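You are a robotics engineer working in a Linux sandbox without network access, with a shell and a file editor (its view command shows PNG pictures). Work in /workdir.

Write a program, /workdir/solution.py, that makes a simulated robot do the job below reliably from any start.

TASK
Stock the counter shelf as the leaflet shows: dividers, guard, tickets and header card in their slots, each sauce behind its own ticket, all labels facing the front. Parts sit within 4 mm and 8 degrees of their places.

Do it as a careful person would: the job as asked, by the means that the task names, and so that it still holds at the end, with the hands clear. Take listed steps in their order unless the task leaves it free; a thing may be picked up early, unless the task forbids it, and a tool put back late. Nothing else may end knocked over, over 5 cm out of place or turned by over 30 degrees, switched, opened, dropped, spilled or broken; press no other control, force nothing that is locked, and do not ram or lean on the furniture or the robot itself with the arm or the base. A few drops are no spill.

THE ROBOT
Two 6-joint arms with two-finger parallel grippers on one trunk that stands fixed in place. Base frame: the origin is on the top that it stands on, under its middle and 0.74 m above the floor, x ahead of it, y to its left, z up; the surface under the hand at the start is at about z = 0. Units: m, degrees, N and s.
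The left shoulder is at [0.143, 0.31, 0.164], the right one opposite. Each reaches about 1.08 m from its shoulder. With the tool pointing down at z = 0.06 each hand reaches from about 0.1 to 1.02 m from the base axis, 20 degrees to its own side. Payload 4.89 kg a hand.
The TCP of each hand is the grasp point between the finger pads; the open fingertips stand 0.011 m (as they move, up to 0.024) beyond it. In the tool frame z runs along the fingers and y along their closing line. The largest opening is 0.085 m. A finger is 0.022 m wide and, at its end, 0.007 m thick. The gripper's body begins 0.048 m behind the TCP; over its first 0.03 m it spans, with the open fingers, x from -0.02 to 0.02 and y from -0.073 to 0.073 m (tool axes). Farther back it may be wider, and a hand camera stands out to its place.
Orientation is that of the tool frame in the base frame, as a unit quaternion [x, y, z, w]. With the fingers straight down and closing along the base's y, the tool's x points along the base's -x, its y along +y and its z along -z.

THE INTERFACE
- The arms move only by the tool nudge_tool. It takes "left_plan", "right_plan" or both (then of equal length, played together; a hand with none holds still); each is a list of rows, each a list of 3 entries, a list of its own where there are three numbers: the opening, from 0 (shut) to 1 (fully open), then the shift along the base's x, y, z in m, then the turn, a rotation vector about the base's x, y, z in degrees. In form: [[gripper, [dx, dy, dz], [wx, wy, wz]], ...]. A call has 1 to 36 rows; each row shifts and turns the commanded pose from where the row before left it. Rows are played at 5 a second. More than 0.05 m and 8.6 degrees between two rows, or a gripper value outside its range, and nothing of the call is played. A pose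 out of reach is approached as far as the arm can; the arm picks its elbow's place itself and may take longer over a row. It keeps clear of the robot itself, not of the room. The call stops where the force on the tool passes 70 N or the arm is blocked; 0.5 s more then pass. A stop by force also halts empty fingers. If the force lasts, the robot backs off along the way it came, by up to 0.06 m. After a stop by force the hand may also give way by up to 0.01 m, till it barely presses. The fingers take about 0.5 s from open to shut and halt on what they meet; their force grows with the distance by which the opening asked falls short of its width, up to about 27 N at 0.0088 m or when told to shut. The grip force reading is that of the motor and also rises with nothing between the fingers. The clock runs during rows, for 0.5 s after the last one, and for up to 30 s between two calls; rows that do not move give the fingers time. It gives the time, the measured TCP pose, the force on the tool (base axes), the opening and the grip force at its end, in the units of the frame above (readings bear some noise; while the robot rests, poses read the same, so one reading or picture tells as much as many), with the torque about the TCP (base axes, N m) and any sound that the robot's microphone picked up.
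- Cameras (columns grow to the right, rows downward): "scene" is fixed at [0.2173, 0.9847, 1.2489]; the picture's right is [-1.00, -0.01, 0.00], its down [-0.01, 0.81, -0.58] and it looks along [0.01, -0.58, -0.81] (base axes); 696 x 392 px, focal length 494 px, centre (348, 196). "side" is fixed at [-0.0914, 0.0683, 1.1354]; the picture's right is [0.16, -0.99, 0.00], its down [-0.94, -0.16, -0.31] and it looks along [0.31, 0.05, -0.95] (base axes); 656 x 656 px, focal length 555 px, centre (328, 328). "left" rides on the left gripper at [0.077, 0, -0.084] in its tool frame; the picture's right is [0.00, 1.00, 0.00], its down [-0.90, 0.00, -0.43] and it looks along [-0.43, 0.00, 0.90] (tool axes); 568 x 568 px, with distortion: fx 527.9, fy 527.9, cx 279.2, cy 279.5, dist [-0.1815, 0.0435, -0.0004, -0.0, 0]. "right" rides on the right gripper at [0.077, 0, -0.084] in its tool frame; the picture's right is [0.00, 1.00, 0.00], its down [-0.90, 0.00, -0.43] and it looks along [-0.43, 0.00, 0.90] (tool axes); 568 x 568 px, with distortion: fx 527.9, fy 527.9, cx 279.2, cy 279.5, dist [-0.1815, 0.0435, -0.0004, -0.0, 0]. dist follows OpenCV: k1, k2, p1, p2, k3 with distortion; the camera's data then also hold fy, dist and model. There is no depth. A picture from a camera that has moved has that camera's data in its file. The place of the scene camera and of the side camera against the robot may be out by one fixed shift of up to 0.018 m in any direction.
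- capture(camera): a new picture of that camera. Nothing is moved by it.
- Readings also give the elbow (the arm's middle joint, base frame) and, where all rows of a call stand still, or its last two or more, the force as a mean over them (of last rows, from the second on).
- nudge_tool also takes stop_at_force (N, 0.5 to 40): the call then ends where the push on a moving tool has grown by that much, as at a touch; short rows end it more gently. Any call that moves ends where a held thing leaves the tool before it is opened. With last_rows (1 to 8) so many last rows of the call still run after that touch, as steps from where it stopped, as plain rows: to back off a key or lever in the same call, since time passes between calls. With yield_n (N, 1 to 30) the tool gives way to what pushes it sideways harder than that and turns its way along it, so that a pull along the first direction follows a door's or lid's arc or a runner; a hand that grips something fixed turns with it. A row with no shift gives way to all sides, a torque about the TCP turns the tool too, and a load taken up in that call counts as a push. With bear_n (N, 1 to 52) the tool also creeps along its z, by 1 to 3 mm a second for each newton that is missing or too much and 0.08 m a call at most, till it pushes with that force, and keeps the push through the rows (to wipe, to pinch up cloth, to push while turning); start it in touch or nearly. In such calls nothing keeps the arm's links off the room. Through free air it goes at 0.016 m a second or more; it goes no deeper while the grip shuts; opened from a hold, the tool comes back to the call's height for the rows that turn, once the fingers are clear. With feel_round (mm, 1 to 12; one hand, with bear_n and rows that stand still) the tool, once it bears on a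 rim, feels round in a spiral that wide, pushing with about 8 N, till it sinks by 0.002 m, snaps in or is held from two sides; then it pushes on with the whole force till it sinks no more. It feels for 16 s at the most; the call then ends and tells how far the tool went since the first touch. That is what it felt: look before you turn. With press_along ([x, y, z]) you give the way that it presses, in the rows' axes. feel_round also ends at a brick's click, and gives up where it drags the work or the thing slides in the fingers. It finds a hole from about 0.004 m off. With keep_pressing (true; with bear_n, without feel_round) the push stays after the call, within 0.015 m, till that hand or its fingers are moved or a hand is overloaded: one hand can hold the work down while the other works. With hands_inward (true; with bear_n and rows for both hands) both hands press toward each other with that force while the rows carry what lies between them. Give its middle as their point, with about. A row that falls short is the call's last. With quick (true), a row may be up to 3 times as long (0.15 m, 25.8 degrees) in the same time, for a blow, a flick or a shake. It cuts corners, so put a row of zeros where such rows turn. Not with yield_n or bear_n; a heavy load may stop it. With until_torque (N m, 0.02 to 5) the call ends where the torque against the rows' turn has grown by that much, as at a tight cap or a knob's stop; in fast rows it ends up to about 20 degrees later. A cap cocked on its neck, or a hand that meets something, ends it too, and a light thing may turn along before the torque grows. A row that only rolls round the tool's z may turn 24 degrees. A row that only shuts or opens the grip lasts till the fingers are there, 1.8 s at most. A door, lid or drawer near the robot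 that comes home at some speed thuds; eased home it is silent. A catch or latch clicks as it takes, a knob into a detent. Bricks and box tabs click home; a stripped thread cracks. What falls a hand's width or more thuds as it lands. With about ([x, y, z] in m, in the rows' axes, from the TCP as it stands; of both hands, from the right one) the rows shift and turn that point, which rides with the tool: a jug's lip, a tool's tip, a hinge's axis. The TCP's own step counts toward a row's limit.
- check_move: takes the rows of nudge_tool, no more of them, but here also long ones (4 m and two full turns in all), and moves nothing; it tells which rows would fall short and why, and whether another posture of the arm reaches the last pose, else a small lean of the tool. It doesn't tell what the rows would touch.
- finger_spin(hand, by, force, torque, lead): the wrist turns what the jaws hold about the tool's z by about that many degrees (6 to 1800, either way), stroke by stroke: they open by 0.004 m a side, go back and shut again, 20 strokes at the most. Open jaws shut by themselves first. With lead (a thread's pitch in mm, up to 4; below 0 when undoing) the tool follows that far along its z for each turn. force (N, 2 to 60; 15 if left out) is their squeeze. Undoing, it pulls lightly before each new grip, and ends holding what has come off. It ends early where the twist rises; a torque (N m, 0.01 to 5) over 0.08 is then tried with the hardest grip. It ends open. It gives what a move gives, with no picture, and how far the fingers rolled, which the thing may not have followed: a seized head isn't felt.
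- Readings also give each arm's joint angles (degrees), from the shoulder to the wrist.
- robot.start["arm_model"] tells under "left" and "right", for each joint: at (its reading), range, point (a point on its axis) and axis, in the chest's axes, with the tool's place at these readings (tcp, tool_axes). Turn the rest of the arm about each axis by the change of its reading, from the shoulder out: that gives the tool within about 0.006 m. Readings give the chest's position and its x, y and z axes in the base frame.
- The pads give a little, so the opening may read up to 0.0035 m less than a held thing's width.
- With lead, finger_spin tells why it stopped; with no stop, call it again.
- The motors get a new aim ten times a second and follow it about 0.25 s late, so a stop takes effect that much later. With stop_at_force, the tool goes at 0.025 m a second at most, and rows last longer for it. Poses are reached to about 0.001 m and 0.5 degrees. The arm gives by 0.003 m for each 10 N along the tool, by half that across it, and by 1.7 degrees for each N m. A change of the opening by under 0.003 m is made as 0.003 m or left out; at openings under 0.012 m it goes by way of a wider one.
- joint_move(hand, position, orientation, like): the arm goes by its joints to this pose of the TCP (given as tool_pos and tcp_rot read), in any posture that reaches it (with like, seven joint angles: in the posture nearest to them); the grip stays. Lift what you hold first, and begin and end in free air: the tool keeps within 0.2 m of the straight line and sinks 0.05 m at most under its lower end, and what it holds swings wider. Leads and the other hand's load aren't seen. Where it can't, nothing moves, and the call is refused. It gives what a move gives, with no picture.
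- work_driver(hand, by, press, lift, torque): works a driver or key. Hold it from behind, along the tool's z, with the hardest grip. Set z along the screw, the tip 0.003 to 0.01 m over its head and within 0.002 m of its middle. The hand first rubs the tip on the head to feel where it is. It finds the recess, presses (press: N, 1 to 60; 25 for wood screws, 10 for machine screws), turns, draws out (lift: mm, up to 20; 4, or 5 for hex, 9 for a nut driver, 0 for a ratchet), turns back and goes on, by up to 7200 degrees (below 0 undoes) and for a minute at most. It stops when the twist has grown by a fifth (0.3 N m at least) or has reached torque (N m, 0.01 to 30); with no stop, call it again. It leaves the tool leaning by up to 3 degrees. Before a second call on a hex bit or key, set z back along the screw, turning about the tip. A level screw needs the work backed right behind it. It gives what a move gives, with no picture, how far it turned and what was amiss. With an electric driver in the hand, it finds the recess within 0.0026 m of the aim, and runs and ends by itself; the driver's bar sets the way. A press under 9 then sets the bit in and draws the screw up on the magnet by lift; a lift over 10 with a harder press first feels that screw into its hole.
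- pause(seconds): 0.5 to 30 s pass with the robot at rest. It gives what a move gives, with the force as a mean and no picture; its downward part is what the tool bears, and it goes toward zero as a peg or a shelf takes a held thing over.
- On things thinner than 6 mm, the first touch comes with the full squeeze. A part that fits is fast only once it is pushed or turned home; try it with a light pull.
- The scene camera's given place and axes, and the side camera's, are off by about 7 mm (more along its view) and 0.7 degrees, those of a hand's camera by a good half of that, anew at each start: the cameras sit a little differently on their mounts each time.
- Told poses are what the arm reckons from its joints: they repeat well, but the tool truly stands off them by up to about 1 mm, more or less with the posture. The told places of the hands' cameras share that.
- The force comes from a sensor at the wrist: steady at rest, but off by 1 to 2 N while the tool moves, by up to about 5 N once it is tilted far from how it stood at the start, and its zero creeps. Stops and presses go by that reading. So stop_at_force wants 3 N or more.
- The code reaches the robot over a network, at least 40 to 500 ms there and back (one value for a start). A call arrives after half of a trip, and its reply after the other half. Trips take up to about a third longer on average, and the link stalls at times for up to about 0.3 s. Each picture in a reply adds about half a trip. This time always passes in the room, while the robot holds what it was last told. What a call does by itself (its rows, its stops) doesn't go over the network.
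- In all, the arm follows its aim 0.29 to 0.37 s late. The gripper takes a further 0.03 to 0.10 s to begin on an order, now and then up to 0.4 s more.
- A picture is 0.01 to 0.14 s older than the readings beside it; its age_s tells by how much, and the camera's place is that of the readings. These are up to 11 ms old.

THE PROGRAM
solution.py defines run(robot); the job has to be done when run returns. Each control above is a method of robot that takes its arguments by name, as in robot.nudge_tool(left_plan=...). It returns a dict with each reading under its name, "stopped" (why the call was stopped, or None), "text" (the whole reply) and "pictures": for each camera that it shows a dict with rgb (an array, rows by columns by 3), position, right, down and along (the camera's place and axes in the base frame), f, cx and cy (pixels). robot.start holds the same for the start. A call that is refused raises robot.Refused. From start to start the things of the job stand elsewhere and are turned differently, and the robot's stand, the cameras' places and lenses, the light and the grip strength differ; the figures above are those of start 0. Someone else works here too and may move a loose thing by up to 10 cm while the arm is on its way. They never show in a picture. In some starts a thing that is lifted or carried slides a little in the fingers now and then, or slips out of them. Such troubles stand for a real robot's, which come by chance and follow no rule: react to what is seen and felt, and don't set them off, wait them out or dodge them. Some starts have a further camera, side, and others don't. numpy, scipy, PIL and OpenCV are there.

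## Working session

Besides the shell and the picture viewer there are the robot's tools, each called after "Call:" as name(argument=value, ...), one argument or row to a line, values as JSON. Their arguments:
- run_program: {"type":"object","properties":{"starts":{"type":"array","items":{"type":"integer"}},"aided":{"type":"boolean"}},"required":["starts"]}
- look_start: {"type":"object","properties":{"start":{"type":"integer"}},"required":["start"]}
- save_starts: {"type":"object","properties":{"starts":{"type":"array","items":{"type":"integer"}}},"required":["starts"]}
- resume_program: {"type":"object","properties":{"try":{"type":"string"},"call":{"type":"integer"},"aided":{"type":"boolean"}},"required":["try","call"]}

Start 0 reads:
t: 0.0
left_tool_pos: [0.3663, 0.4835, 0.4071]
left_tcp_rot: [0.0, 1.0, 0.0, 0.0]
left_contact_force: [0.0, 0.0, 0.0]
left_torque: [0.0, 0.0, 0.0]
left_opening: 0.0852
left_grip_force: 0.0
left_joint angles: [-37.1, -27.2, 0.0, 101.4, 74.2, 90.0, -37.2]
left_elbow: [-0.0909, 0.2969, 0.5421]
right_tool_pos: [0.5131, -0.2819, 0.2714]
right_tcp_rot: [0.0, 1.0, 0.0, -0.001]
right_contact_force: [0.0, 0.0, 0.0]
right_torque: [0.0, 0.0, 0.0]
right_opening: 0.0852
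right_grip_force: 0.0
right_joint angles: [0.5, -4.1, 0.0, 105.0, 100.9, 90.0, 0.5]
right_elbow: [0.03, -0.4129, 0.588]
chest position: [0.0001, -0.0, 0.164]
chest axes: [[1.0, 0.0, 0.0], [0.0, 1.0, 0.0], [0.0, 0.0, 1.0]]
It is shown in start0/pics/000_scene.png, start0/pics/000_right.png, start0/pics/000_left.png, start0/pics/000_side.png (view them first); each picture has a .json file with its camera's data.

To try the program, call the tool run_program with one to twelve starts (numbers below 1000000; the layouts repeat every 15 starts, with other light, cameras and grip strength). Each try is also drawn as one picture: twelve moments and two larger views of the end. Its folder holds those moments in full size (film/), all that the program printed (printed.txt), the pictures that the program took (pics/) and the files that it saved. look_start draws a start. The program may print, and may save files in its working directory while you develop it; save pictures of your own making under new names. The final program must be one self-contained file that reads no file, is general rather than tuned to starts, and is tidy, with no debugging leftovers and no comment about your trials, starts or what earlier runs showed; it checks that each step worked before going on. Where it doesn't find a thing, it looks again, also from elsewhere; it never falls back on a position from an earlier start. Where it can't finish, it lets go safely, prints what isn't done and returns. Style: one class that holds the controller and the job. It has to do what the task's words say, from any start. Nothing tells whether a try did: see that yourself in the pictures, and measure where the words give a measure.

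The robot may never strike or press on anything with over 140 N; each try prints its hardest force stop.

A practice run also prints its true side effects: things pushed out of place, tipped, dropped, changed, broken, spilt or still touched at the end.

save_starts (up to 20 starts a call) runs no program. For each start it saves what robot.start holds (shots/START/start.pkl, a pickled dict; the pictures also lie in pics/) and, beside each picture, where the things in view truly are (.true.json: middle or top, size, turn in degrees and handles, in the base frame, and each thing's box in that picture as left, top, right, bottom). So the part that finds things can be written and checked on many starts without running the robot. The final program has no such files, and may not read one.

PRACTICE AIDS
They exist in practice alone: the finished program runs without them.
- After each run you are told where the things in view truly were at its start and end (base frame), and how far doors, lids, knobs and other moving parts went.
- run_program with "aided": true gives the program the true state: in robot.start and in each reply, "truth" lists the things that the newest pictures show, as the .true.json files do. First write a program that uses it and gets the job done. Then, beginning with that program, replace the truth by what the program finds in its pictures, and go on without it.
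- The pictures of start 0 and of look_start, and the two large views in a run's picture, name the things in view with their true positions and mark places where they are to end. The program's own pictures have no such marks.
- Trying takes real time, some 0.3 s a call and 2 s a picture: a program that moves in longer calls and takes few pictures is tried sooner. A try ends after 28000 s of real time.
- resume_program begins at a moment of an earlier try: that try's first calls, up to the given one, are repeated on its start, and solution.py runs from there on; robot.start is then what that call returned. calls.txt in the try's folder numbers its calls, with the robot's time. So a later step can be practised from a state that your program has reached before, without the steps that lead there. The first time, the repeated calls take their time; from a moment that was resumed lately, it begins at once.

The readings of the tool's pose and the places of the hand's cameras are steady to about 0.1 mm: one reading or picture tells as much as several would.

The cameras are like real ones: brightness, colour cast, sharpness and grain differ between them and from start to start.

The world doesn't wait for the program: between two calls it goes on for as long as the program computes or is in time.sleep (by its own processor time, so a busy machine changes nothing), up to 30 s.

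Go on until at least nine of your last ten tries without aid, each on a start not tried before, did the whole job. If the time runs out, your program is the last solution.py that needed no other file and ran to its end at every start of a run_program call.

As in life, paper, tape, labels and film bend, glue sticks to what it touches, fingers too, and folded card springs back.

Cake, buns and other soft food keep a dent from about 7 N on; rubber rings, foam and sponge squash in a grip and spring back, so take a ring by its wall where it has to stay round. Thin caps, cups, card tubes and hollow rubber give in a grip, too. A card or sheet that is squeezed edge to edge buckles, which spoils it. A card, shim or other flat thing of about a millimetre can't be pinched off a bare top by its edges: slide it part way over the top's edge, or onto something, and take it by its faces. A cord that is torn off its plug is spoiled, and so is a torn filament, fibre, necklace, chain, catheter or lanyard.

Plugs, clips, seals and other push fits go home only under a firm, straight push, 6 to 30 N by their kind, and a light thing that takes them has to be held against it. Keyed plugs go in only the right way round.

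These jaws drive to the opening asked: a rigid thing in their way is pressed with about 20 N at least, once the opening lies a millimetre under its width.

```bash
cd /workdir; ls -laR . | head -50; cat start0/pics/*.json | head -200; nproc; free -g
```

```text
.:
total 16
drwxr-xr-x  4 agent agent 4096 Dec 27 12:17 .
drwxr-xr-x 22 root  root  4096 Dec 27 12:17 ..
drwxr-xr-x  2 agent agent 4096 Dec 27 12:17 pics
drwxr-xr-x  3 agent agent 4096 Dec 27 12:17 start0

./pics:
total 8
drwxr-xr-x 2 agent agent 4096 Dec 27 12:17 .
drwxr-xr-x 4 agent agent 4096 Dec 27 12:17 ..

./start0:
total 12
drwxr-xr-x 3 agent agent 4096 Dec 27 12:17 .
drwxr-xr-x 4 agent agent 4096 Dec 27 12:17 ..
drwxr-xr-x 2 agent agent 4096 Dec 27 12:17 pics

./start0/pics:
total 1784
drwxr-xr-x 2 agent agent   4096 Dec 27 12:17 .
drwxr-xr-x 3 agent agent   4096 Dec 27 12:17 ..
-rw-r--r-- 1 agent agent    272 Jan  1  1970 000_left.json
-rw-r--r-- 1 agent agent 368699 Jan  1  1970 000_left.png
-rw-r--r-- 1 agent agent    274 Jan  1  1970 000_right.json
-rw-r--r-- 1 agent agent 420349 Jan  1  1970 000_right.png
-rw-r--r-- 1 agent agent    199 Jan  1  1970 000_scene.json
-rw-r--r-- 1 agent agent 431920 Jan  1  1970 000_scene.png
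-rw-r--r-- 1 agent agent    199 Jan  1  1970 000_side.json
-rw-r--r-- 1 agent agent 572425 Jan  1  1970 000_side.png
{"position": [0.2898, 0.4833, 0.4918], "right": [0.0017, 1.0, -0.0003], "down": [0.9027, -0.0015, 0.4303], "along": [0.4303, -0.001, -0.9027], "f": 527.9, "cx": 279.2, "cy": 279.5, "fy": 527.9, "dist": [-0.1815, 0.0435, -0.0004, -0.0, 0], "model": "radial", "age_s": 0.04}{"position": [0.4357, -0.281, 0.3568], "right": [0.0009, 1.0, -0.0006], "down": [0.9035, -0.0005, 0.4287], "along": [0.4287, -0.0008, -0.9035], "f": 527.9, "cx": 279.2, "cy": 279.5, "fy": 527.9, "dist": [-0.1815, 0.0435, -0.0004, -0.0, 0], "model": "radial", "age_s": 0.023}{"position": [0.2173, 0.9847, 1.2489], "right": [-0.9999, -0.0139, 0.0], "down": [-0.0113, 0.8116, -0.5841], "along": [0.0081, -0.5841, -0.8117], "f": 493.9, "cx": 348.0, "cy": 196.0, "age_s": 0.061}{"position": [-0.0914, 0.0683, 1.1354], "right": [0.1633, -0.9866, 0.0], "down": [-0.9375, -0.1552, -0.3114], "along": [0.3073, 0.0509, -0.9503], "f": 555.0, "cx": 328.0, "cy": 328.0, "age_s": 0.048}2
               total        used        free      shared  buff/cache   available
Mem:               3           0           3           0           0           3
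Swap:              0           0           0
```

View /workdir/start0/pics/000_scene.png

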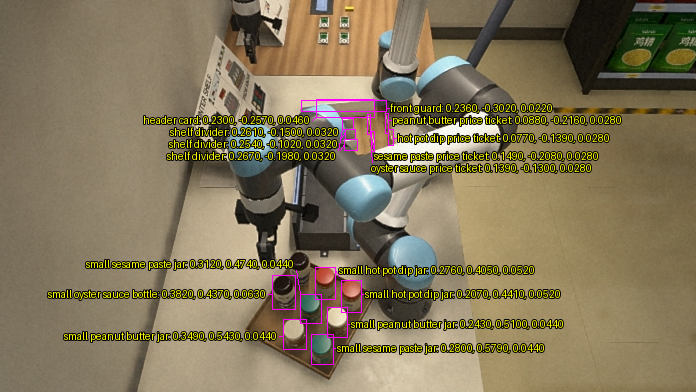

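View /workdir/start0/pics/000_side.png

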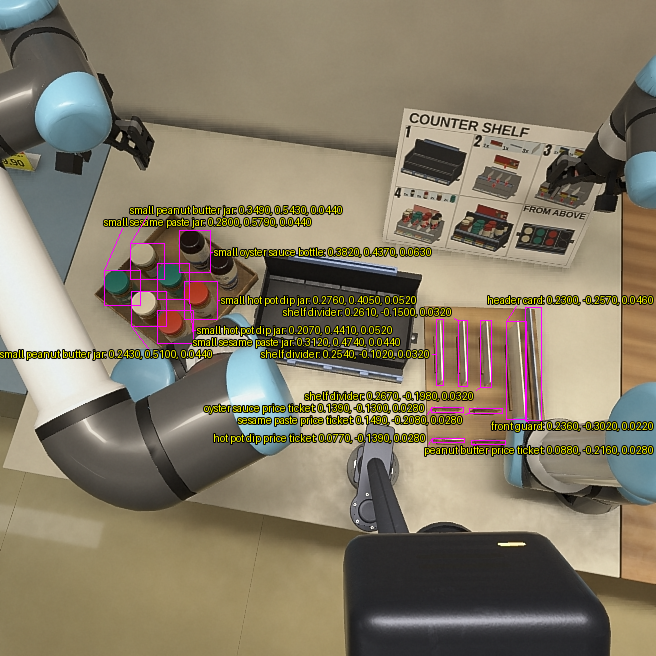

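View /workdir/start0/pics/000_left.png

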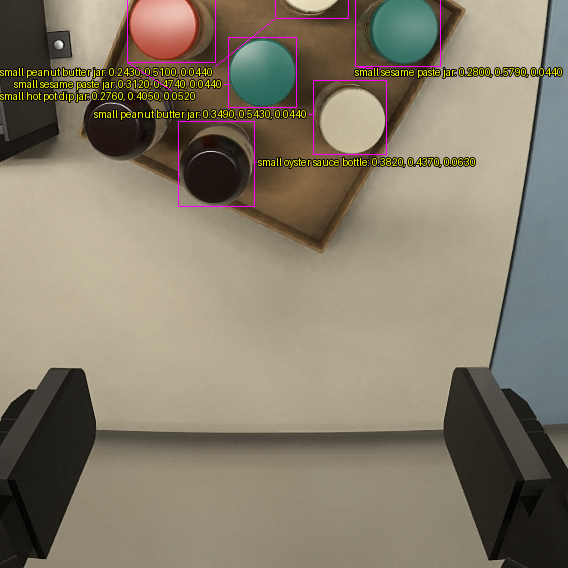

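View /workdir/start0/pics/000_right.png

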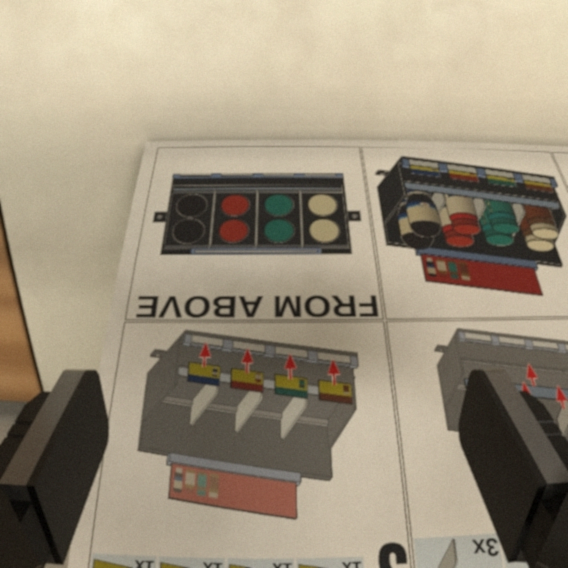

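Call:
save_starts(
  starts=[0,1,2,3,4,5,6,7,8,9,10,11,12,13,14,15,16,17,18,19],
)

```text
shots/0: start.pkl, pics/000_scene.true.json, pics/000_right.true.json, pics/000_left.true.json, pics/000_side.true.json
shots/1: start.pkl, pics/000_scene.true.json, pics/000_right.true.json, pics/000_left.true.json, pics/000_side.true.json
shots/2: start.pkl, pics/000_scene.true.json, pics/000_right.true.json, pics/000_left.true.json, pics/000_side.true.json
shots/3: start.pkl, pics/000_scene.true.json, pics/000_right.true.json, pics/000_left.true.json, pics/000_side.true.json
shots/4: start.pkl, pics/000_scene.true.json, pics/000_right.true.json, pics/000_left.true.json, pics/000_side.true.json
shots/5: start.pkl, pics/000_scene.true.json, pics/000_right.true.json, pics/000_left.true.json, pics/000_side.true.json
shots/6: start.pkl, pics/000_scene.true.json, pics/000_right.true.json, pics/000_left.true.json, pics/000_side.true.json
shots/7: start.pkl, pics/000_scene.true.json, pics/000_right.true.json, pics/000_left.true.json, pics/000_side.true.json
shots/8: start.pkl, pics/000_scene.true.json, pics/000_right.true.json, pics/000_left.true.json, pics/000_side.true.json
shots/9: start.pkl, pics/000_scene.true.json, pics/000_right.true.json, pics/000_left.true.json, pics/000_side.true.json
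shots/10: start.pkl, pics/000_scene.true.json, pics/000_right.true.json, pics/000_left.true.json, pics/000_side.true.json
shots/11: start.pkl, pics/000_scene.true.json, pics/000_right.true.json, pics/000_left.true.json, pics/000_side.true.json
shots/12: start.pkl, pics/000_scene.true.json, pics/000_right.true.json, pics/000_left.true.json, pics/000_side.true.json
shots/13: start.pkl, pics/000_scene.true.json, pics/000_right.true.json, pics/000_left.true.json, pics/000_side.true.json
shots/14: start.pkl, pics/000_scene.true.json, pics/000_right.true.json, pics/000_left.true.json, pics/000_side.true.json
shots/15: start.pkl, pics/000_scene.true.json, pics/000_right.true.json, pics/000_left.true.json, pics/000_side.true.json
shots/16: start.pkl, pics/000_scene.true.json, pics/000_right.true.json, pics/000_left.true.json, pics/000_side.true.json
shots/17: start.pkl, pics/000_scene.true.json, pics/000_right.true.json, pics/000_left.true.json, pics/000_side.true.json
shots/18: start.pkl, pics/000_scene.true.json, pics/000_right.true.json, pics/000_left.true.json, pics/000_side.true.json
shots/19: start.pkl, pics/000_scene.true.json, pics/000_right.true.json, pics/000_left.true.json, pics/000_side.true.json
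```

Call:
look_start(
  start=1,
)

```text
t: 0.0
left_tool_pos: [0.5268, 0.2909, 0.3343]
left_tcp_rot: [0.0, 1.0, 0.0, 0.0]
left_contact_force: [0.0, 0.0, 0.0]
left_torque: [0.0, 0.0, 0.0]
left_opening: 0.0853
left_grip_force: 0.1
left_joint angles: [-0.6, -3.6, 0.0, 95.3, 91.7, 90.0, -0.6]
left_elbow: [0.0341, 0.4131, 0.5879]
right_tool_pos: [0.5294, -0.1849, 0.369]
right_tcp_rot: [0.0, 1.0, 0.001, 0.0]
right_contact_force: [0.0, 0.0, 0.0]
right_torque: [0.0, 0.0, 0.0]
right_opening: 0.0853
right_grip_force: 0.0
right_joint angles: [11.8, 2.2, 0.0, 84.6, 86.8, 89.9, 11.8]
right_elbow: [0.0741, -0.41, 0.5888]
chest position: [-0.0002, 0.0, 0.164]
chest axes: [[1.0, 0.0, 0.0], [0.0, 1.0, 0.0], [0.0, 0.0, 1.0]]
pictures: runs/002_start1/pics/000_scene.png, runs/002_start1/pics/000_right.png, runs/002_start1/pics/000_left.png, runs/002_start1/pics/000_side.png
```

```bash
cd /workdir; cat shots/0/pics/000_side.true.json; echo; cat shots/0/pics/000_right.true.json; echo; python3 -c "
import pickle,pprint
d=pickle.load(open('shots/0/start.pkl','rb'))
for k,v in d.items():
    if k=='pictures':
        for c,p in v.items(): print(c,{a:(b if a!='rgb' else b.shape) for a,b in p.items()})
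    else: print(k,v)
"; python3 -V; python3 -c "import cv2,scipy,numpy;print(cv2.__version__,scipy.__version__,numpy.__version__)"; pip list 2>/dev/null
```

```text
{"time_s": 0.0, "things": [{"name": "shelf divider", "centre": [0.254, -0.102, 0.032], "size": [0.131, 0.003, 0.048], "yaw": 8.0, "tilt": 0, "foot_top_z": [0.008, 0.056], "box": [436, 319, 443, 385]}, {"name": "shelf divider", "centre": [0.261, -0.15, 0.032], "size": [0.131, 0.003, 0.048], "yaw": 8.0, "tilt": 0, "foot_top_z": [0.008, 0.056], "box": [458, 320, 467, 386]}, {"name": "shelf divider", "centre": [0.267, -0.198, 0.032], "size": [0.131, 0.003, 0.048], "yaw": 8.0, "tilt": 0, "foot_top_z": [0.008, 0.056], "box": [480, 320, 491, 387]}, {"name": "front guard", "centre": [0.236, -0.302, 0.022], "size": [0.302, 0.003, 0.027], "yaw": 8.0, "tilt": 0, "foot_top_z": [0.008, 0.035], "box": [525, 307, 541, 420]}, {"name": "header card", "centre": [0.23, -0.257, 0.046], "size": [0.2, 0.003, 0.075], "yaw": 8.0, "tilt": 0, "foot_top_z": [0.008, 0.083], "box": [506, 321, 526, 419]}, {"name": "peanut butter price ticket", "centre": [0.088, -0.216, 0.028], "size": [0.056, 0.002, 0.04], "yaw": -82.0, "tilt": 0, "foot_top_z": [0.008, 0.048], "box": [471, 440, 505, 444]}, {"name": "sesame paste price ticket", "centre": [0.149, -0.208, 0.028], "size": [0.056, 0.002, 0.04], "yaw": -82.0, "tilt": 0, "foot_top_z": [0.008, 0.048], "box": [469, 408, 502, 413]}, {"name": "hot pot dip price ticket", "centre": [0.077, -0.139, 0.028], "size": [0.056, 0.002, 0.04], "yaw": -82.0, "tilt": 0, "foot_top_z": [0.008, 0.048], "box": [432, 438, 464, 442]}, {"name": "oyster sauce price ticket", "centre": [0.139, -0.13, 0.028], "size": [0.056, 0.002, 0.04], "yaw": -82.0, "tilt": 0, "foot_top_z": [0.008, 0.048], "box": [431, 407, 463, 412]},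 {"name": "small sesame paste jar", "centre": [0.28, 0.579, 0.044], "size": [0.052, 0.052, 0.08], "yaw": -68.0, "tilt": 0, "foot_top_z": [0.004, 0.084], "box": [104, 270, 140, 305]}, {"name": "small peanut butter jar", "centre": [0.243, 0.51, 0.044], "size": [0.052, 0.052, 0.08], "yaw": -153.0, "tilt": 0, "foot_top_z": [0.004, 0.084], "box": [131, 291, 166, 326]}, {"name": "small hot pot dip jar", "centre": [0.207, 0.441, 0.052], "size": [0.051, 0.051, 0.096], "yaw": -43.0, "tilt": 0, "foot_top_z": [0.004, 0.1], "box": [157, 310, 193, 343]}, {"name": "small peanut butter jar", "centre": [0.349, 0.543, 0.044], "size": [0.052, 0.052, 0.08], "yaw": 162.0, "tilt": 0, "foot_top_z": [0.004, 0.084], "box": [130, 243, 164, 279]}, {"name": "small sesame paste jar", "centre": [0.312, 0.474, 0.044], "size": [0.052, 0.052, 0.08], "yaw": -138.0, "tilt": 0, "foot_top_z": [0.004, 0.084], "box": [157, 263, 189, 299]}, {"name": "small hot pot dip jar", "centre": [0.276, 0.405, 0.052], "size": [0.051, 0.051, 0.096], "yaw": -103.0, "tilt": 0, "foot_top_z": [0.004, 0.1], "box": [184, 281, 217, 319]}, {"name": "small oyster sauce bottle", "centre": [0.382, 0.437, 0.063], "size": [0.054, 0.054, 0.118], "yaw": -173.0, "tilt": 0, "foot_top_z": [0.004, 0.122], "box": [179, 230, 210, 272]}]}
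{"time_s": 0.0, "things": [{"name": "shelf divider", "centre": [0.254, -0.102, 0.032], "size": [0.131, 0.003, 0.048], "yaw": 8.0, "tilt": 0, "foot_top_z": [0.008, 0.056]}, {"name": "shelf divider", "centre": [0.261, -0.15, 0.032], "size": [0.131, 0.003, 0.048], "yaw": 8.0, "tilt": 0, "foot_top_z": [0.008, 0.056]}, {"name": "shelf divider", "centre": [0.267, -0.198, 0.032], "size": [0.131, 0.003, 0.048], "yaw": 8.0, "tilt": 0, "foot_top_z": [0.008, 0.056]}, {"name": "front guard", "centre": [0.236, -0.302, 0.022], "size": [0.302, 0.003, 0.027], "yaw": 8.0, "tilt": 0, "foot_top_z": [0.008, 0.035]}, {"name": "header card", "centre": [0.23, -0.257, 0.046], "size": [0.2, 0.003, 0.075], "yaw": 8.0, "tilt": 0, "foot_top_z": [0.008, 0.083]}, {"name": "peanut butter price ticket", "centre": [0.088, -0.216, 0.028], "size": [0.056, 0.002, 0.04], "yaw": -82.0, "tilt": 0, "foot_top_z": [0.008, 0.048]}, {"name": "sesame paste price ticket", "centre": [0.149, -0.208, 0.028], "size": [0.056, 0.002, 0.04], "yaw": -82.0, "tilt": 0, "foot_top_z": [0.008, 0.048]}, {"name": "hot pot dip price ticket", "centre": [0.077, -0.139, 0.028], "size": [0.056, 0.002, 0.04], "yaw": -82.0, "tilt": 0, "foot_top_z": [0.008, 0.048]}, {"name": "oyster sauce price ticket", "centre": [0.139, -0.13, 0.028], "size": [0.056, 0.002, 0.04], "yaw": -82.0, "tilt": 0, "foot_top_z": [0.008, 0.048]}, {"name": "small sesame paste jar", "centre": [0.28, 0.579, 0.044], "size": [0.052, 0.052, 0.08], "yaw": -68.0, "tilt": 0, "foot_top_z": [0.004, 0.084]}, {"name": "small peanut butter jar", "centre": [0.243, 0.51, 0.044], "size": [0.052, 0.052, 0.08], "yaw": -153.0, "tilt": 0, "foot_top_z": [0.004, 0.084]}, {"name": "small hot pot dip jar", "centre": [0.207, 0.441, 0.052], "size": [0.051, 0.051, 0.096], "yaw": -43.0, "tilt":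 0, "foot_top_z": [0.004, 0.1]}, {"name": "small peanut butter jar", "centre": [0.349, 0.543, 0.044], "size": [0.052, 0.052, 0.08], "yaw": 162.0, "tilt": 0, "foot_top_z": [0.004, 0.084]}, {"name": "small sesame paste jar", "centre": [0.312, 0.474, 0.044], "size": [0.052, 0.052, 0.08], "yaw": -138.0, "tilt": 0, "foot_top_z": [0.004, 0.084]}, {"name": "small hot pot dip jar", "centre": [0.276, 0.405, 0.052], "size": [0.051, 0.051, 0.096], "yaw": -103.0, "tilt": 0, "foot_top_z": [0.004, 0.1]}, {"name": "small oyster sauce bottle", "centre": [0.382, 0.437, 0.063], "size": [0.054, 0.054, 0.118], "yaw": -173.0, "tilt": 0, "foot_top_z": [0.004, 0.122]}]}
stopped None
text t: 0.0
left_tool_pos: [0.3663, 0.4835, 0.4071]
left_tcp_rot: [0.0, 1.0, 0.0, 0.0]
left_contact_force: [0.0, 0.0, 0.0]
left_torque: [0.0, 0.0, 0.0]
left_opening: 0.0852
left_grip_force: 0.0
left_joint angles: [-37.1, -27.2, 0.0, 101.4, 74.2, 90.0, -37.2]
left_elbow: [-0.0909, 0.2969, 0.5421]
right_tool_pos: [0.5131, -0.2819, 0.2714]
right_tcp_rot: [0.0, 1.0, 0.0, -0.001]
right_contact_force: [0.0, 0.0, 0.0]
right_torque: [0.0, 0.0, 0.0]
right_opening: 0.0852
right_grip_force: 0.0
right_joint angles: [0.5, -4.1, 0.0, 105.0, 100.9, 90.0, 0.5]
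right_elbow: [0.03, -0.4129, 0.588]
chest position: [0.0001, -0.0, 0.164]
chest axes: [[1.0, 0.0, 0.0], [0.0, 1.0, 0.0], [0.0, 0.0, 1.0]]
t 0.0
left_tool_pos [0.3663, 0.4835, 0.4071]
left_tcp_rot [0.0, 1.0, 0.0, 0.0]
left_contact_force [0.0, 0.0, 0.0]
left_torque [0.0, 0.0, 0.0]
left_opening 0.0852
left_grip_force 0.0
left_joint angles [-37.1, -27.2, 0.0, 101.4, 74.2, 90.0, -37.2]
left_elbow [-0.0909, 0.2969, 0.5421]
right_tool_pos [0.5131, -0.2819, 0.2714]
right_tcp_rot [0.0, 1.0, 0.0, -0.001]
right_contact_force [0.0, 0.0, 0.0]
right_torque [0.0, 0.0, 0.0]
right_opening 0.0852
right_grip_force 0.0
right_joint angles [0.5, -4.1, 0.0, 105.0, 100.9, 90.0, 0.5]
right_elbow [0.03, -0.4129, 0.588]
chest position [0.0001, -0.0, 0.164]
chest axes [[1.0, 0.0, 0.0], [0.0, 1.0, 0.0], [0.0, 0.0, 1.0]]
scene {'position': array([0.2173, 0.9847, 1.2489]), 'right': array([-0.9999, -0.0139,  0.    ]), 'down': array([-0.0113,  0.8116, -0.5841]), 'along': array([ 0.0081, -0.5841, -0.8117]), 'f': 493.9, 'cx': 348.0, 'cy': 196.0, 'age_s': 0.061, 'rgb': (392, 696, 3)}
right {'position': array([ 0.4357, -0.281 ,  0.3568]), 'right': array([ 9.e-04,  1.e+00, -6.e-04]), 'down': array([ 9.035e-01, -5.000e-04,  4.287e-01]), 'along': array([ 4.287e-01, -8.000e-04, -9.035e-01]), 'f': 527.9, 'cx': 279.2, 'cy': 279.5, 'fy': 527.9, 'dist': array([-0.1815,  0.0435, -0.0004, -0.    ,  0.    ]), 'model': 'radial', 'age_s': 0.023, 'rgb': (568, 568, 3)}
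left {'position': array([0.2898, 0.4833, 0.4918]), 'right': array([ 1.7e-03,  1.0e+00, -3.0e-04]), 'down': array([ 0.9027, -0.0015,  0.4303]), 'along': array([ 0.4303, -0.001 , -0.9027]), 'f': 527.9, 'cx': 279.2, 'cy': 279.5, 'fy': 527.9, 'dist': array([-0.1815,  0.0435, -0.0004, -0.    ,  0.    ]), 'model': 'radial', 'age_s': 0.04, 'rgb': (568, 568, 3)}
side {'position': array([-0.0914,  0.0683,  1.1354]), 'right': array([ 0.1633, -0.9866,  0.    ]), 'down': array([-0.9375, -0.1552, -0.3114]), 'along': array([ 0.3073,  0.0509, -0.9503]), 'f': 555.0, 'cx': 328.0, 'cy': 328.0, 'age_s': 0.048, 'rgb': (656, 656, 3)}
arm_model {'left': {'at': [-37.11, -27.24, 0.0, 101.37, 74.16, 89.98, -37.15], 'range': [[-170.0, 170.0], [-95.0, 112.0], [0.0, 0.0], [2.0, 164.0], [-66.0, 273.0], [-170.0, 170.0], [-175.0, 175.0]], 'point': [[0.06, 0.42, 0.0], [0.1433, 0.3099, 0.0], [0.1433, 0.3099, 0.0], [-0.0909, 0.297, 0.3779], [0.2098, 0.5245, 0.4851], [0.2864, 0.4232, 0.4851], [0.3662, 0.4836, 0.3852]], 'axis': [[0.0, 0.0, -1.0], [-0.6033, 0.7975, 0.0], [0.0, 0.0, 0.0], [-0.6033, 0.7975, 0.0], [0.6033, -0.7975, 0.0], [0.7975, 0.6033, 0.0006], [-0.0007, -0.0001, 1.0]], 'slides': [False, False, False, False, False, False, False], 'tcp': [0.3663, 0.4836, 0.2431], 'tool_axes': [[-1.0, 0.0008, -0.0007], [0.0008, 1.0, 0.0001], [0.0007, 0.0001, -1.0]]}, 'right': {'at': [0.5, -4.1, 0.0, 105.04, 100.87, 90.0, 0.49], 'range': [[-170.0, 170.0], [-95.0, 112.0], [0.0, 0.0], [2.0, 164.0], [-66.0, 273.0], [-170.0, 170.0], [-175.0, 175.0]], 'point': [[0.06, -0.42, 0.0], [0.0588, -0.282, 0.0], [0.0588, -0.282, 0.0], [0.0295, -0.4133, 0.4239], [0.4144, -0.4099, 0.3496], [0.4133, -0.2829, 0.3496], [0.5132, -0.282, 0.2494]], 'axis': [[0.0, 0.0, 1.0], [-0.0087, 1.0, 0.0], [0.0, 0.0, 0.0], [-0.0087, 1.0, 0.0],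 [0.0087, -1.0, 0.0], [-1.0, -0.0087, 0.0012], [-0.0012, 0.0, -1.0]], 'slides': [False, False, False, False, False, False, False], 'tcp': [0.513, -0.282, 0.1074], 'tool_axes': [[-1.0, -0.0001, 0.0012], [-0.0001, 1.0, 0.0], [-0.0012, 0.0, -1.0]]}}
Python 3.13.15
4.12.0 1.16.1 2.3.5
```

View /workdir/runs/002_start1/pics/000_side.png

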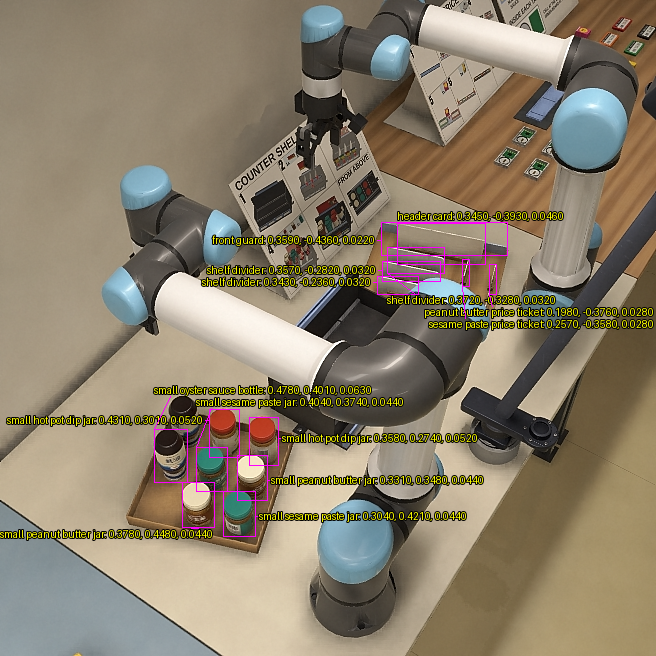

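View /workdir/shots/0/pics/000_side.png

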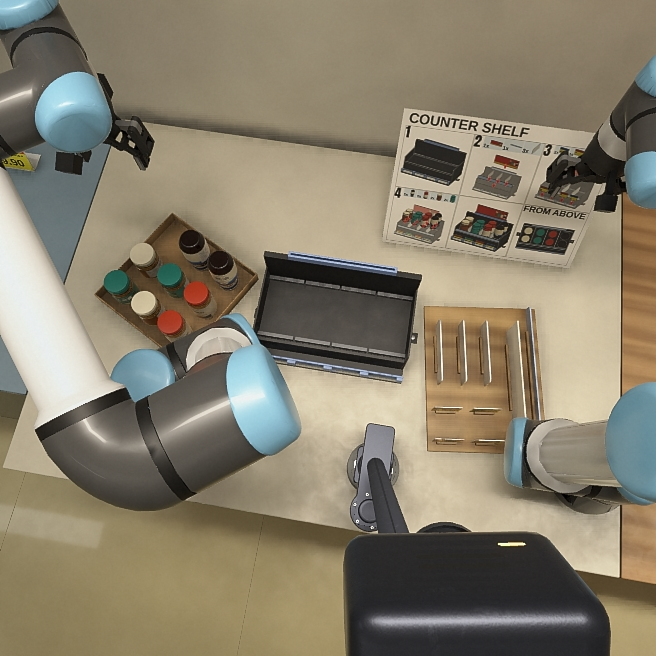

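```bash
cd /workdir; mkdir -p dev; cat > dev/mont.py <<'E'
import sys,cv2,numpy as np
def mont(paths,out,cols,w=None,labels=None):
    ims=[cv2.imread(p) if isinstance(p,str) else p for p in paths]
    if w is None: w=max(i.shape[1] for i in ims)
    ims=[cv2.resize(i,(w,int(i.shape[0]*w/i.shape[1])),interpolation=cv2.INTER_AREA if i.shape[1]>w else cv2.INTER_CUBIC) for i in ims]
    h=max(i.shape[0] for i in ims)
    rows=(len(ims)+cols-1)//cols
    M=np.zeros((rows*h,cols*w,3),np.uint8)
    for k,i in enumerate(ims):
        M[(k//cols)*h:(k//cols)*h+i.shape[0],(k%cols)*w:(k%cols+1)*w]=i
        if labels: cv2.putText(M,str(labels[k]),((k%cols)*w+4,(k//cols)*h+16),0,0.55,(0,255,255),2)
    cv2.imwrite(out,M)
if __name__=='__main__':
    mont(sys.argv[4:],sys.argv[1],int(sys.argv[2]),int(sys.argv[3]),[p.split('/')[-1][:-4] for p in sys.argv[4:]])
E
python3 -c "
import sys;sys.path.insert(0,'dev')
from mont import mont
mont([f'shots/{i}/pics/000_scene.png' for i in range(20)],'dev/m_scene.png',4,490,list(range(20)))
mont([f'shots/{i}/pics/000_side.png' for i in range(20)],'dev/m_side.png',5,400,list(range(20)))
"
python3 - <<'E'
import json,pickle
for i in range(20):
    t=json.load(open(f'/workdir/shots/{i}/pics/000_side.true.json'))
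    d=pickle.load(open(f'/workdir/shots/{i}/start.pkl','rb'))
    print(i,d['left_tool_pos'],d['right_tool_pos'],d['chest position'],d['arm_model']['left']['point'][0],d['arm_model']['right']['point'][0],d['pictures']['scene']['position'],d['pictures']['side']['position'], d['pictures']['left']['rgb'].shape,d['pictures']['left']['f'],d['pictures']['right']['f'])
    for x in t['things']:
        if x['name'] in('front guard','header card','small oyster sauce bottle','peanut butter price ticket'): print('    ',x['name'],x['centre'],x['size'],x['yaw'])
E
```

```text
0 [0.3663, 0.4835, 0.4071] [0.5131, -0.2819, 0.2714] [0.0001, -0.0, 0.164] [0.06, 0.42, 0.0] [0.06, -0.42, 0.0] [0.2173 0.9847 1.2489] [-0.0914  0.0683  1.1354] (568, 568, 3) 527.9 527.9
     front guard [0.236, -0.302, 0.022] [0.302, 0.003, 0.027] 8.0
     header card [0.23, -0.257, 0.046] [0.2, 0.003, 0.075] 8.0
     peanut butter price ticket [0.088, -0.216, 0.028] [0.056, 0.002, 0.04] -82.0
     small oyster sauce bottle [0.382, 0.437, 0.063] [0.054, 0.054, 0.118] -173.0
1 [0.5268, 0.2909, 0.3343] [0.5294, -0.1849, 0.369] [-0.0002, 0.0, 0.164] [0.06, 0.42, 0.0] [0.06, -0.42, 0.0] [ 0.0151 -1.105   0.8743] [-0.2845  1.0033  1.4848] (568, 568, 3) 527.9 527.9
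     front guard [0.359, -0.436, 0.022] [0.302, 0.003, 0.027] 17.0
     header card [0.345, -0.393, 0.046] [0.2, 0.003, 0.075] 17.0
     peanut butter price ticket [0.198, -0.376, 0.028] [0.056, 0.002, 0.04] -73.0
     small oyster sauce bottle [0.478, 0.401, 0.063] [0.054, 0.054, 0.118] -125.0
2 [0.442, 0.4922, 0.3308] [0.499, -0.17, 0.3311] [-0.0002, -0.0001, 0.1639] [0.06, 0.42, 0.0] [0.06, -0.42, 0.0] [ 0.4267 -0.7324  1.2042] [0.0856 0.7756 0.9447] (568, 568, 3) 527.9 527.9
     front guard [0.204, -0.319, 0.022] [0.302, 0.003, 0.027] -1.0
     header card [0.204, -0.274, 0.046] [0.2, 0.003, 0.075] -1.0
     peanut butter price ticket [0.07, -0.212, 0.028] [0.056, 0.002, 0.04] -91.0
     small oyster sauce bottle [0.418, 0.427, 0.063] [0.054, 0.054, 0.118] -171.0
3 [0.4681, 0.3084, 0.3224] [0.5593, -0.0471, 0.3439] [0.0001, -0.0, 0.164] [0.06, 0.42, 0.0] [0.06, -0.42, 0.0] [-0.0147  0.6146  0.9544] [ 0.1652 -0.5711  0.9541] (568, 568, 3) 527.9 527.9
     front guard [0.32, -0.364, 0.022] [0.302, 0.003, 0.027] -16.0
     header card [0.333, -0.321, 0.046] [0.2, 0.003, 0.075] -16.0
     peanut butter price ticket [0.22, -0.226, 0.028] [0.056, 0.002, 0.04] -106.0
     small oyster sauce bottle [0.494, 0.431, 0.063] [0.054, 0.054, 0.118] -134.0
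4 [0.2003, 0.7755, 0.3335] [0.5611, -0.0153, 0.3144] [0.0001, 0.0001, 0.1636] [0.06, 0.42, 0.0] [0.06, -0.42, 0.0] [0.5861 0.9502 0.9133] [-0.2204 -1.1019  1.396 ] (568, 568, 3) 527.9 527.9
     front guard [0.266, -0.34, 0.022] [0.302, 0.003, 0.027] -10.0
     header card [0.274, -0.296, 0.046] [0.2, 0.003, 0.075] -10.0
     peanut butter price ticket [0.152, -0.213, 0.028] [0.056, 0.002, 0.04] -100.0
     small oyster sauce bottle [0.43, 0.437, 0.063] [0.054, 0.054, 0.118] -141.0
5 [0.611, 0.2352, 0.3254] [0.4842, -0.2825, 0.366] [0.0001, -0.0001, 0.164] [0.06, 0.42, 0.0] [0.06, -0.42, 0.0] [-0.061  -0.6175  0.9447] [0.4763 0.8054 1.2036] (568, 568, 3) 527.9 527.9
     front guard [0.363, -0.489, 0.022] [0.302, 0.003, 0.027] 20.0
     header card [0.348, -0.447, 0.046] [0.2, 0.003, 0.075] 20.0
     peanut butter price ticket [0.2, -0.438, 0.028] [0.056, 0.002, 0.04] -70.0
     small oyster sauce bottle [0.392, 0.268, 0.063] [0.054, 0.054, 0.118] -152.0
6 [0.5249, 0.1983, 0.3825] [0.5128, -0.2819, 0.3821] [-0.0001, 0.0002, 0.164] [0.06, 0.42, 0.0] [0.06, -0.42, 0.0] [-0.457   0.6791  1.1532] [ 0.2216 -1.3558  1.4231] (568, 568, 3) 527.9 527.9
     front guard [0.298, -0.465, 0.022] [0.302, 0.003, 0.027] 4.0
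     header card [0.295, -0.42, 0.046] [0.2, 0.003, 0.075] 4.0
     peanut butter price ticket [0.156, -0.371, 0.028] [0.056, 0.002, 0.04] -86.0
     small oyster sauce bottle [0.383, 0.354, 0.063] [0.054, 0.054, 0.118] -130.0
7 [0.556, 0.0753, 0.3616] [0.5128, -0.2822, 0.362] [-0.0001, -0.0, 0.1641] [0.06, 0.42, 0.0] [0.06, -0.42, 0.0] [-0.5213 -0.8794  1.1013] [ 0.2275 -0.9336  0.8763] (568, 568, 3) 527.9 527.9
     front guard [0.324, -0.556, 0.022] [0.302, 0.003, 0.027] -14.0
     header card [0.335, -0.512, 0.046] [0.2, 0.003, 0.075] -14.0
     peanut butter price ticket [0.219, -0.421, 0.028] [0.056, 0.002, 0.04] -104.0
     small oyster sauce bottle [0.331, 0.227, 0.063] [0.054, 0.054, 0.118] -141.0
8 [0.5262, 0.1944, 0.38] [0.5263, -0.1939, 0.3515] [0.0002, -0.0, 0.1642] [0.06, 0.42, 0.0] [0.06, -0.42, 0.0] [-0.4306  0.7577  1.1003] [-0.29   -1.0878  1.5578] (568, 568, 3) 527.9 527.9
     front guard [0.321, -0.486, 0.022] [0.302, 0.003, 0.027] -4.0
     header card [0.323, -0.441, 0.046] [0.2, 0.003, 0.075] -4.0
     peanut butter price ticket [0.192, -0.373, 0.028] [0.056, 0.002, 0.04] -94.0
     small oyster sauce bottle [0.378, 0.338, 0.063] [0.054, 0.054, 0.118] -142.0
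9 [0.5225, 0.2037, 0.3237] [0.5782, -0.234, 0.3158] [-0.0002, -0.0001, 0.1639] [0.06, 0.42, 0.0] [0.06, -0.42, 0.0] [ 0.0316 -1.1337  0.9182] [-0.5603 -1.2333  1.1316] (568, 568, 3) 527.9 527.9
     front guard [0.306, -0.486, 0.022] [0.302, 0.003, 0.027] -3.0
     header card [0.309, -0.442, 0.046] [0.2, 0.003, 0.075] -3.0
     peanut butter price ticket [0.177, -0.374, 0.028] [0.056, 0.002, 0.04] -93.0
     small oyster sauce bottle [0.388, 0.312, 0.063] [0.054, 0.054, 0.118] -138.0
10 [0.5609, -0.0088, 0.3562] [0.1869, -0.7786, 0.3644] [0.0001, -0.0, 0.1641] [0.06, 0.42, 0.0] [0.06, -0.42, 0.0] [ 0.6637 -0.7842  0.9865] [-0.5599  0.7257  1.493 ] (568, 568, 3) 527.9 527.9
     front guard [0.306, -0.554, 0.022] [0.302, 0.003, 0.027] -13.0
     header card [0.316, -0.51, 0.046] [0.2, 0.003, 0.075] -13.0
     peanut butter price ticket [0.197, -0.422, 0.028] [0.056, 0.002, 0.04] -103.0
     small oyster sauce bottle [0.304, 0.183, 0.063] [0.054, 0.054, 0.118] -142.0
11 [0.5017, 0.2514, 0.3161] [0.5459, -0.1296, 0.3539] [0.0001, 0.0001, 0.164] [0.06, 0.42, 0.0] [0.06, -0.42, 0.0] [ 0.112  -0.6901  0.976 ] [ 0.485  -1.4874  1.1943] (568, 568, 3) 527.9 527.9
     front guard [0.349, -0.411, 0.022] [0.302, 0.003, 0.027] 0.0
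     header card [0.349, -0.366, 0.046] [0.2, 0.003, 0.075] 0.0
     peanut butter price ticket [0.215, -0.305, 0.028] [0.056, 0.002, 0.04] -90.0
     small oyster sauce bottle [0.407, 0.349, 0.063] [0.054, 0.054, 0.118] -140.0
12 [0.5031, 0.2492, 0.3732] [0.5723, -0.2079, 0.3487] [-0.0001, 0.0002, 0.1642] [0.06, 0.42, 0.0] [0.06, -0.42, 0.0] [ 0.0399 -0.6126  0.9868] [-0.5941 -0.8712  1.462 ] (568, 568, 3) 527.9 527.9
     front guard [0.323, -0.495, 0.022] [0.302, 0.003, 0.027] -15.0
     header card [0.335, -0.452, 0.046] [0.2, 0.003, 0.075] -15.0
     peanut butter price ticket [0.219, -0.36, 0.028] [0.056, 0.002, 0.04] -105.0
     small oyster sauce bottle [0.396, 0.3, 0.063] [0.054, 0.054, 0.118] -166.0
13 [0.3894, -0.004, 0.3798] [0.1879, -0.7772, 0.3484] [-0.0, 0.0, 0.1641] [0.06, 0.42, 0.0] [0.06, -0.42, 0.0] [0.6495 0.5244 0.7068] [-0.5226 -1.5839  1.0703] (568, 568, 3) 527.9 527.9
     front guard [0.321, -0.547, 0.022] [0.302, 0.003, 0.027] 4.0
     header card [0.318, -0.502, 0.046] [0.2, 0.003, 0.075] 4.0
     peanut butter price ticket [0.179, -0.451, 0.028] [0.056, 0.002, 0.04] -86.0
     small oyster sauce bottle [0.326, 0.197, 0.063] [0.054, 0.054, 0.118] -132.0
14 [0.5363, 0.3999, 0.3379] [0.4672, -0.0828, 0.3963] [0.0, -0.0, 0.1639] [0.06, 0.42, 0.0] [0.06, -0.42, 0.0] [-0.1939 -1.0934  1.3961] [ 0.2924 -0.7106  0.8234] (568, 568, 3) 527.9 527.9
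     front guard [0.383, -0.389, 0.022] [0.302, 0.003, 0.027] 25.0
     header card [0.364, -0.349, 0.046] [0.2, 0.003, 0.075] 25.0
     peanut butter price ticket [0.216, -0.352, 0.028] [0.056, 0.002, 0.04] -65.0
     small oyster sauce bottle [0.511, 0.341, 0.063] [0.054, 0.054, 0.118] -170.0
15 [0.4377, 0.6103, 0.3254] [0.5133, -0.282, 0.3246] [-0.0001, 0.0001, 0.164] [0.06, 0.42, 0.0] [0.06, -0.42, 0.0] [-0.3754  1.0457  0.9677] [ 0.111  -0.6386  0.7883] (568, 568, 3) 527.9 527.9
     front guard [0.236, -0.302, 0.022] [0.302, 0.003, 0.027] 8.0
     header card [0.23, -0.257, 0.046] [0.2, 0.003, 0.075] 8.0
     peanut butter price ticket [0.088, -0.216, 0.028] [0.056, 0.002, 0.04] -82.0
     small oyster sauce bottle [0.382, 0.437, 0.063] [0.054, 0.054, 0.118] -173.0
16 [0.4705, 0.3059, 0.3566] [0.4597, -0.1204, 0.3771] [0.0001, -0.0001, 0.1639] [0.06, 0.42, 0.0] [0.06, -0.42, 0.0] [ 0.0298 -0.6131  0.9169] [0.0067 0.7799 0.7088] (568, 568, 3) 527.9 527.9
     front guard [0.359, -0.436, 0.022] [0.302, 0.003, 0.027] 17.0
     header card [0.345, -0.393, 0.046] [0.2, 0.003, 0.075] 17.0
     peanut butter price ticket [0.198, -0.376, 0.028] [0.056, 0.002, 0.04] -73.0
     small oyster sauce bottle [0.478, 0.401, 0.063] [0.054, 0.054, 0.118] -125.0
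17 [0.5416, 0.5399, 0.384] [0.4993, -0.1699, 0.3843] [-0.0002, 0.0001, 0.1639] [0.06, 0.42, 0.0] [0.06, -0.42, 0.0] [0.356  0.9363 0.7567] [-0.1189  1.5166  1.175 ] (568, 568, 3) 527.9 527.9
     front guard [0.204, -0.319, 0.022] [0.302, 0.003, 0.027] -1.0
     header card [0.204, -0.274, 0.046] [0.2, 0.003, 0.075] -1.0
     peanut butter price ticket [0.07, -0.212, 0.028] [0.056, 0.002, 0.04] -91.0
     small oyster sauce bottle [0.418, 0.427, 0.063] [0.054, 0.054, 0.118] -171.0
18 [0.5686, 0.4835, 0.4023] [0.5595, -0.0389, 0.3604] [0.0001, 0.0, 0.1638] [0.06, 0.42, 0.0] [0.06, -0.42, 0.0] [-0.2429 -1.0453  1.4255] [-0.4641  0.978   1.4572] (568, 568, 3) 527.9 527.9
     front guard [0.32, -0.364, 0.022] [0.302, 0.003, 0.027] -16.0
     header card [0.333, -0.321, 0.046] [0.2, 0.003, 0.075] -16.0
     peanut butter price ticket [0.22, -0.226, 0.028] [0.056, 0.002, 0.04] -106.0
     small oyster sauce bottle [0.494, 0.431, 0.063] [0.054, 0.054, 0.118] -134.0
19 [0.586, 0.5254, 0.3774] [0.4733, -0.031, 0.4182] [-0.0001, 0.0001, 0.164] [0.06, 0.42, 0.0] [0.06, -0.42, 0.0] [-0.194   0.805   1.2197] [-0.3594 -0.9305  1.4688] (568, 568, 3) 527.9 527.9
     front guard [0.266, -0.34, 0.022] [0.302, 0.003, 0.027] -10.0
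     header card [0.274, -0.296, 0.046] [0.2, 0.003, 0.075] -10.0
     peanut butter price ticket [0.152, -0.213, 0.028] [0.056, 0.002, 0.04] -100.0
     small oyster sauce bottle [0.43, 0.437, 0.063] [0.054, 0.054, 0.118] -141.0
```

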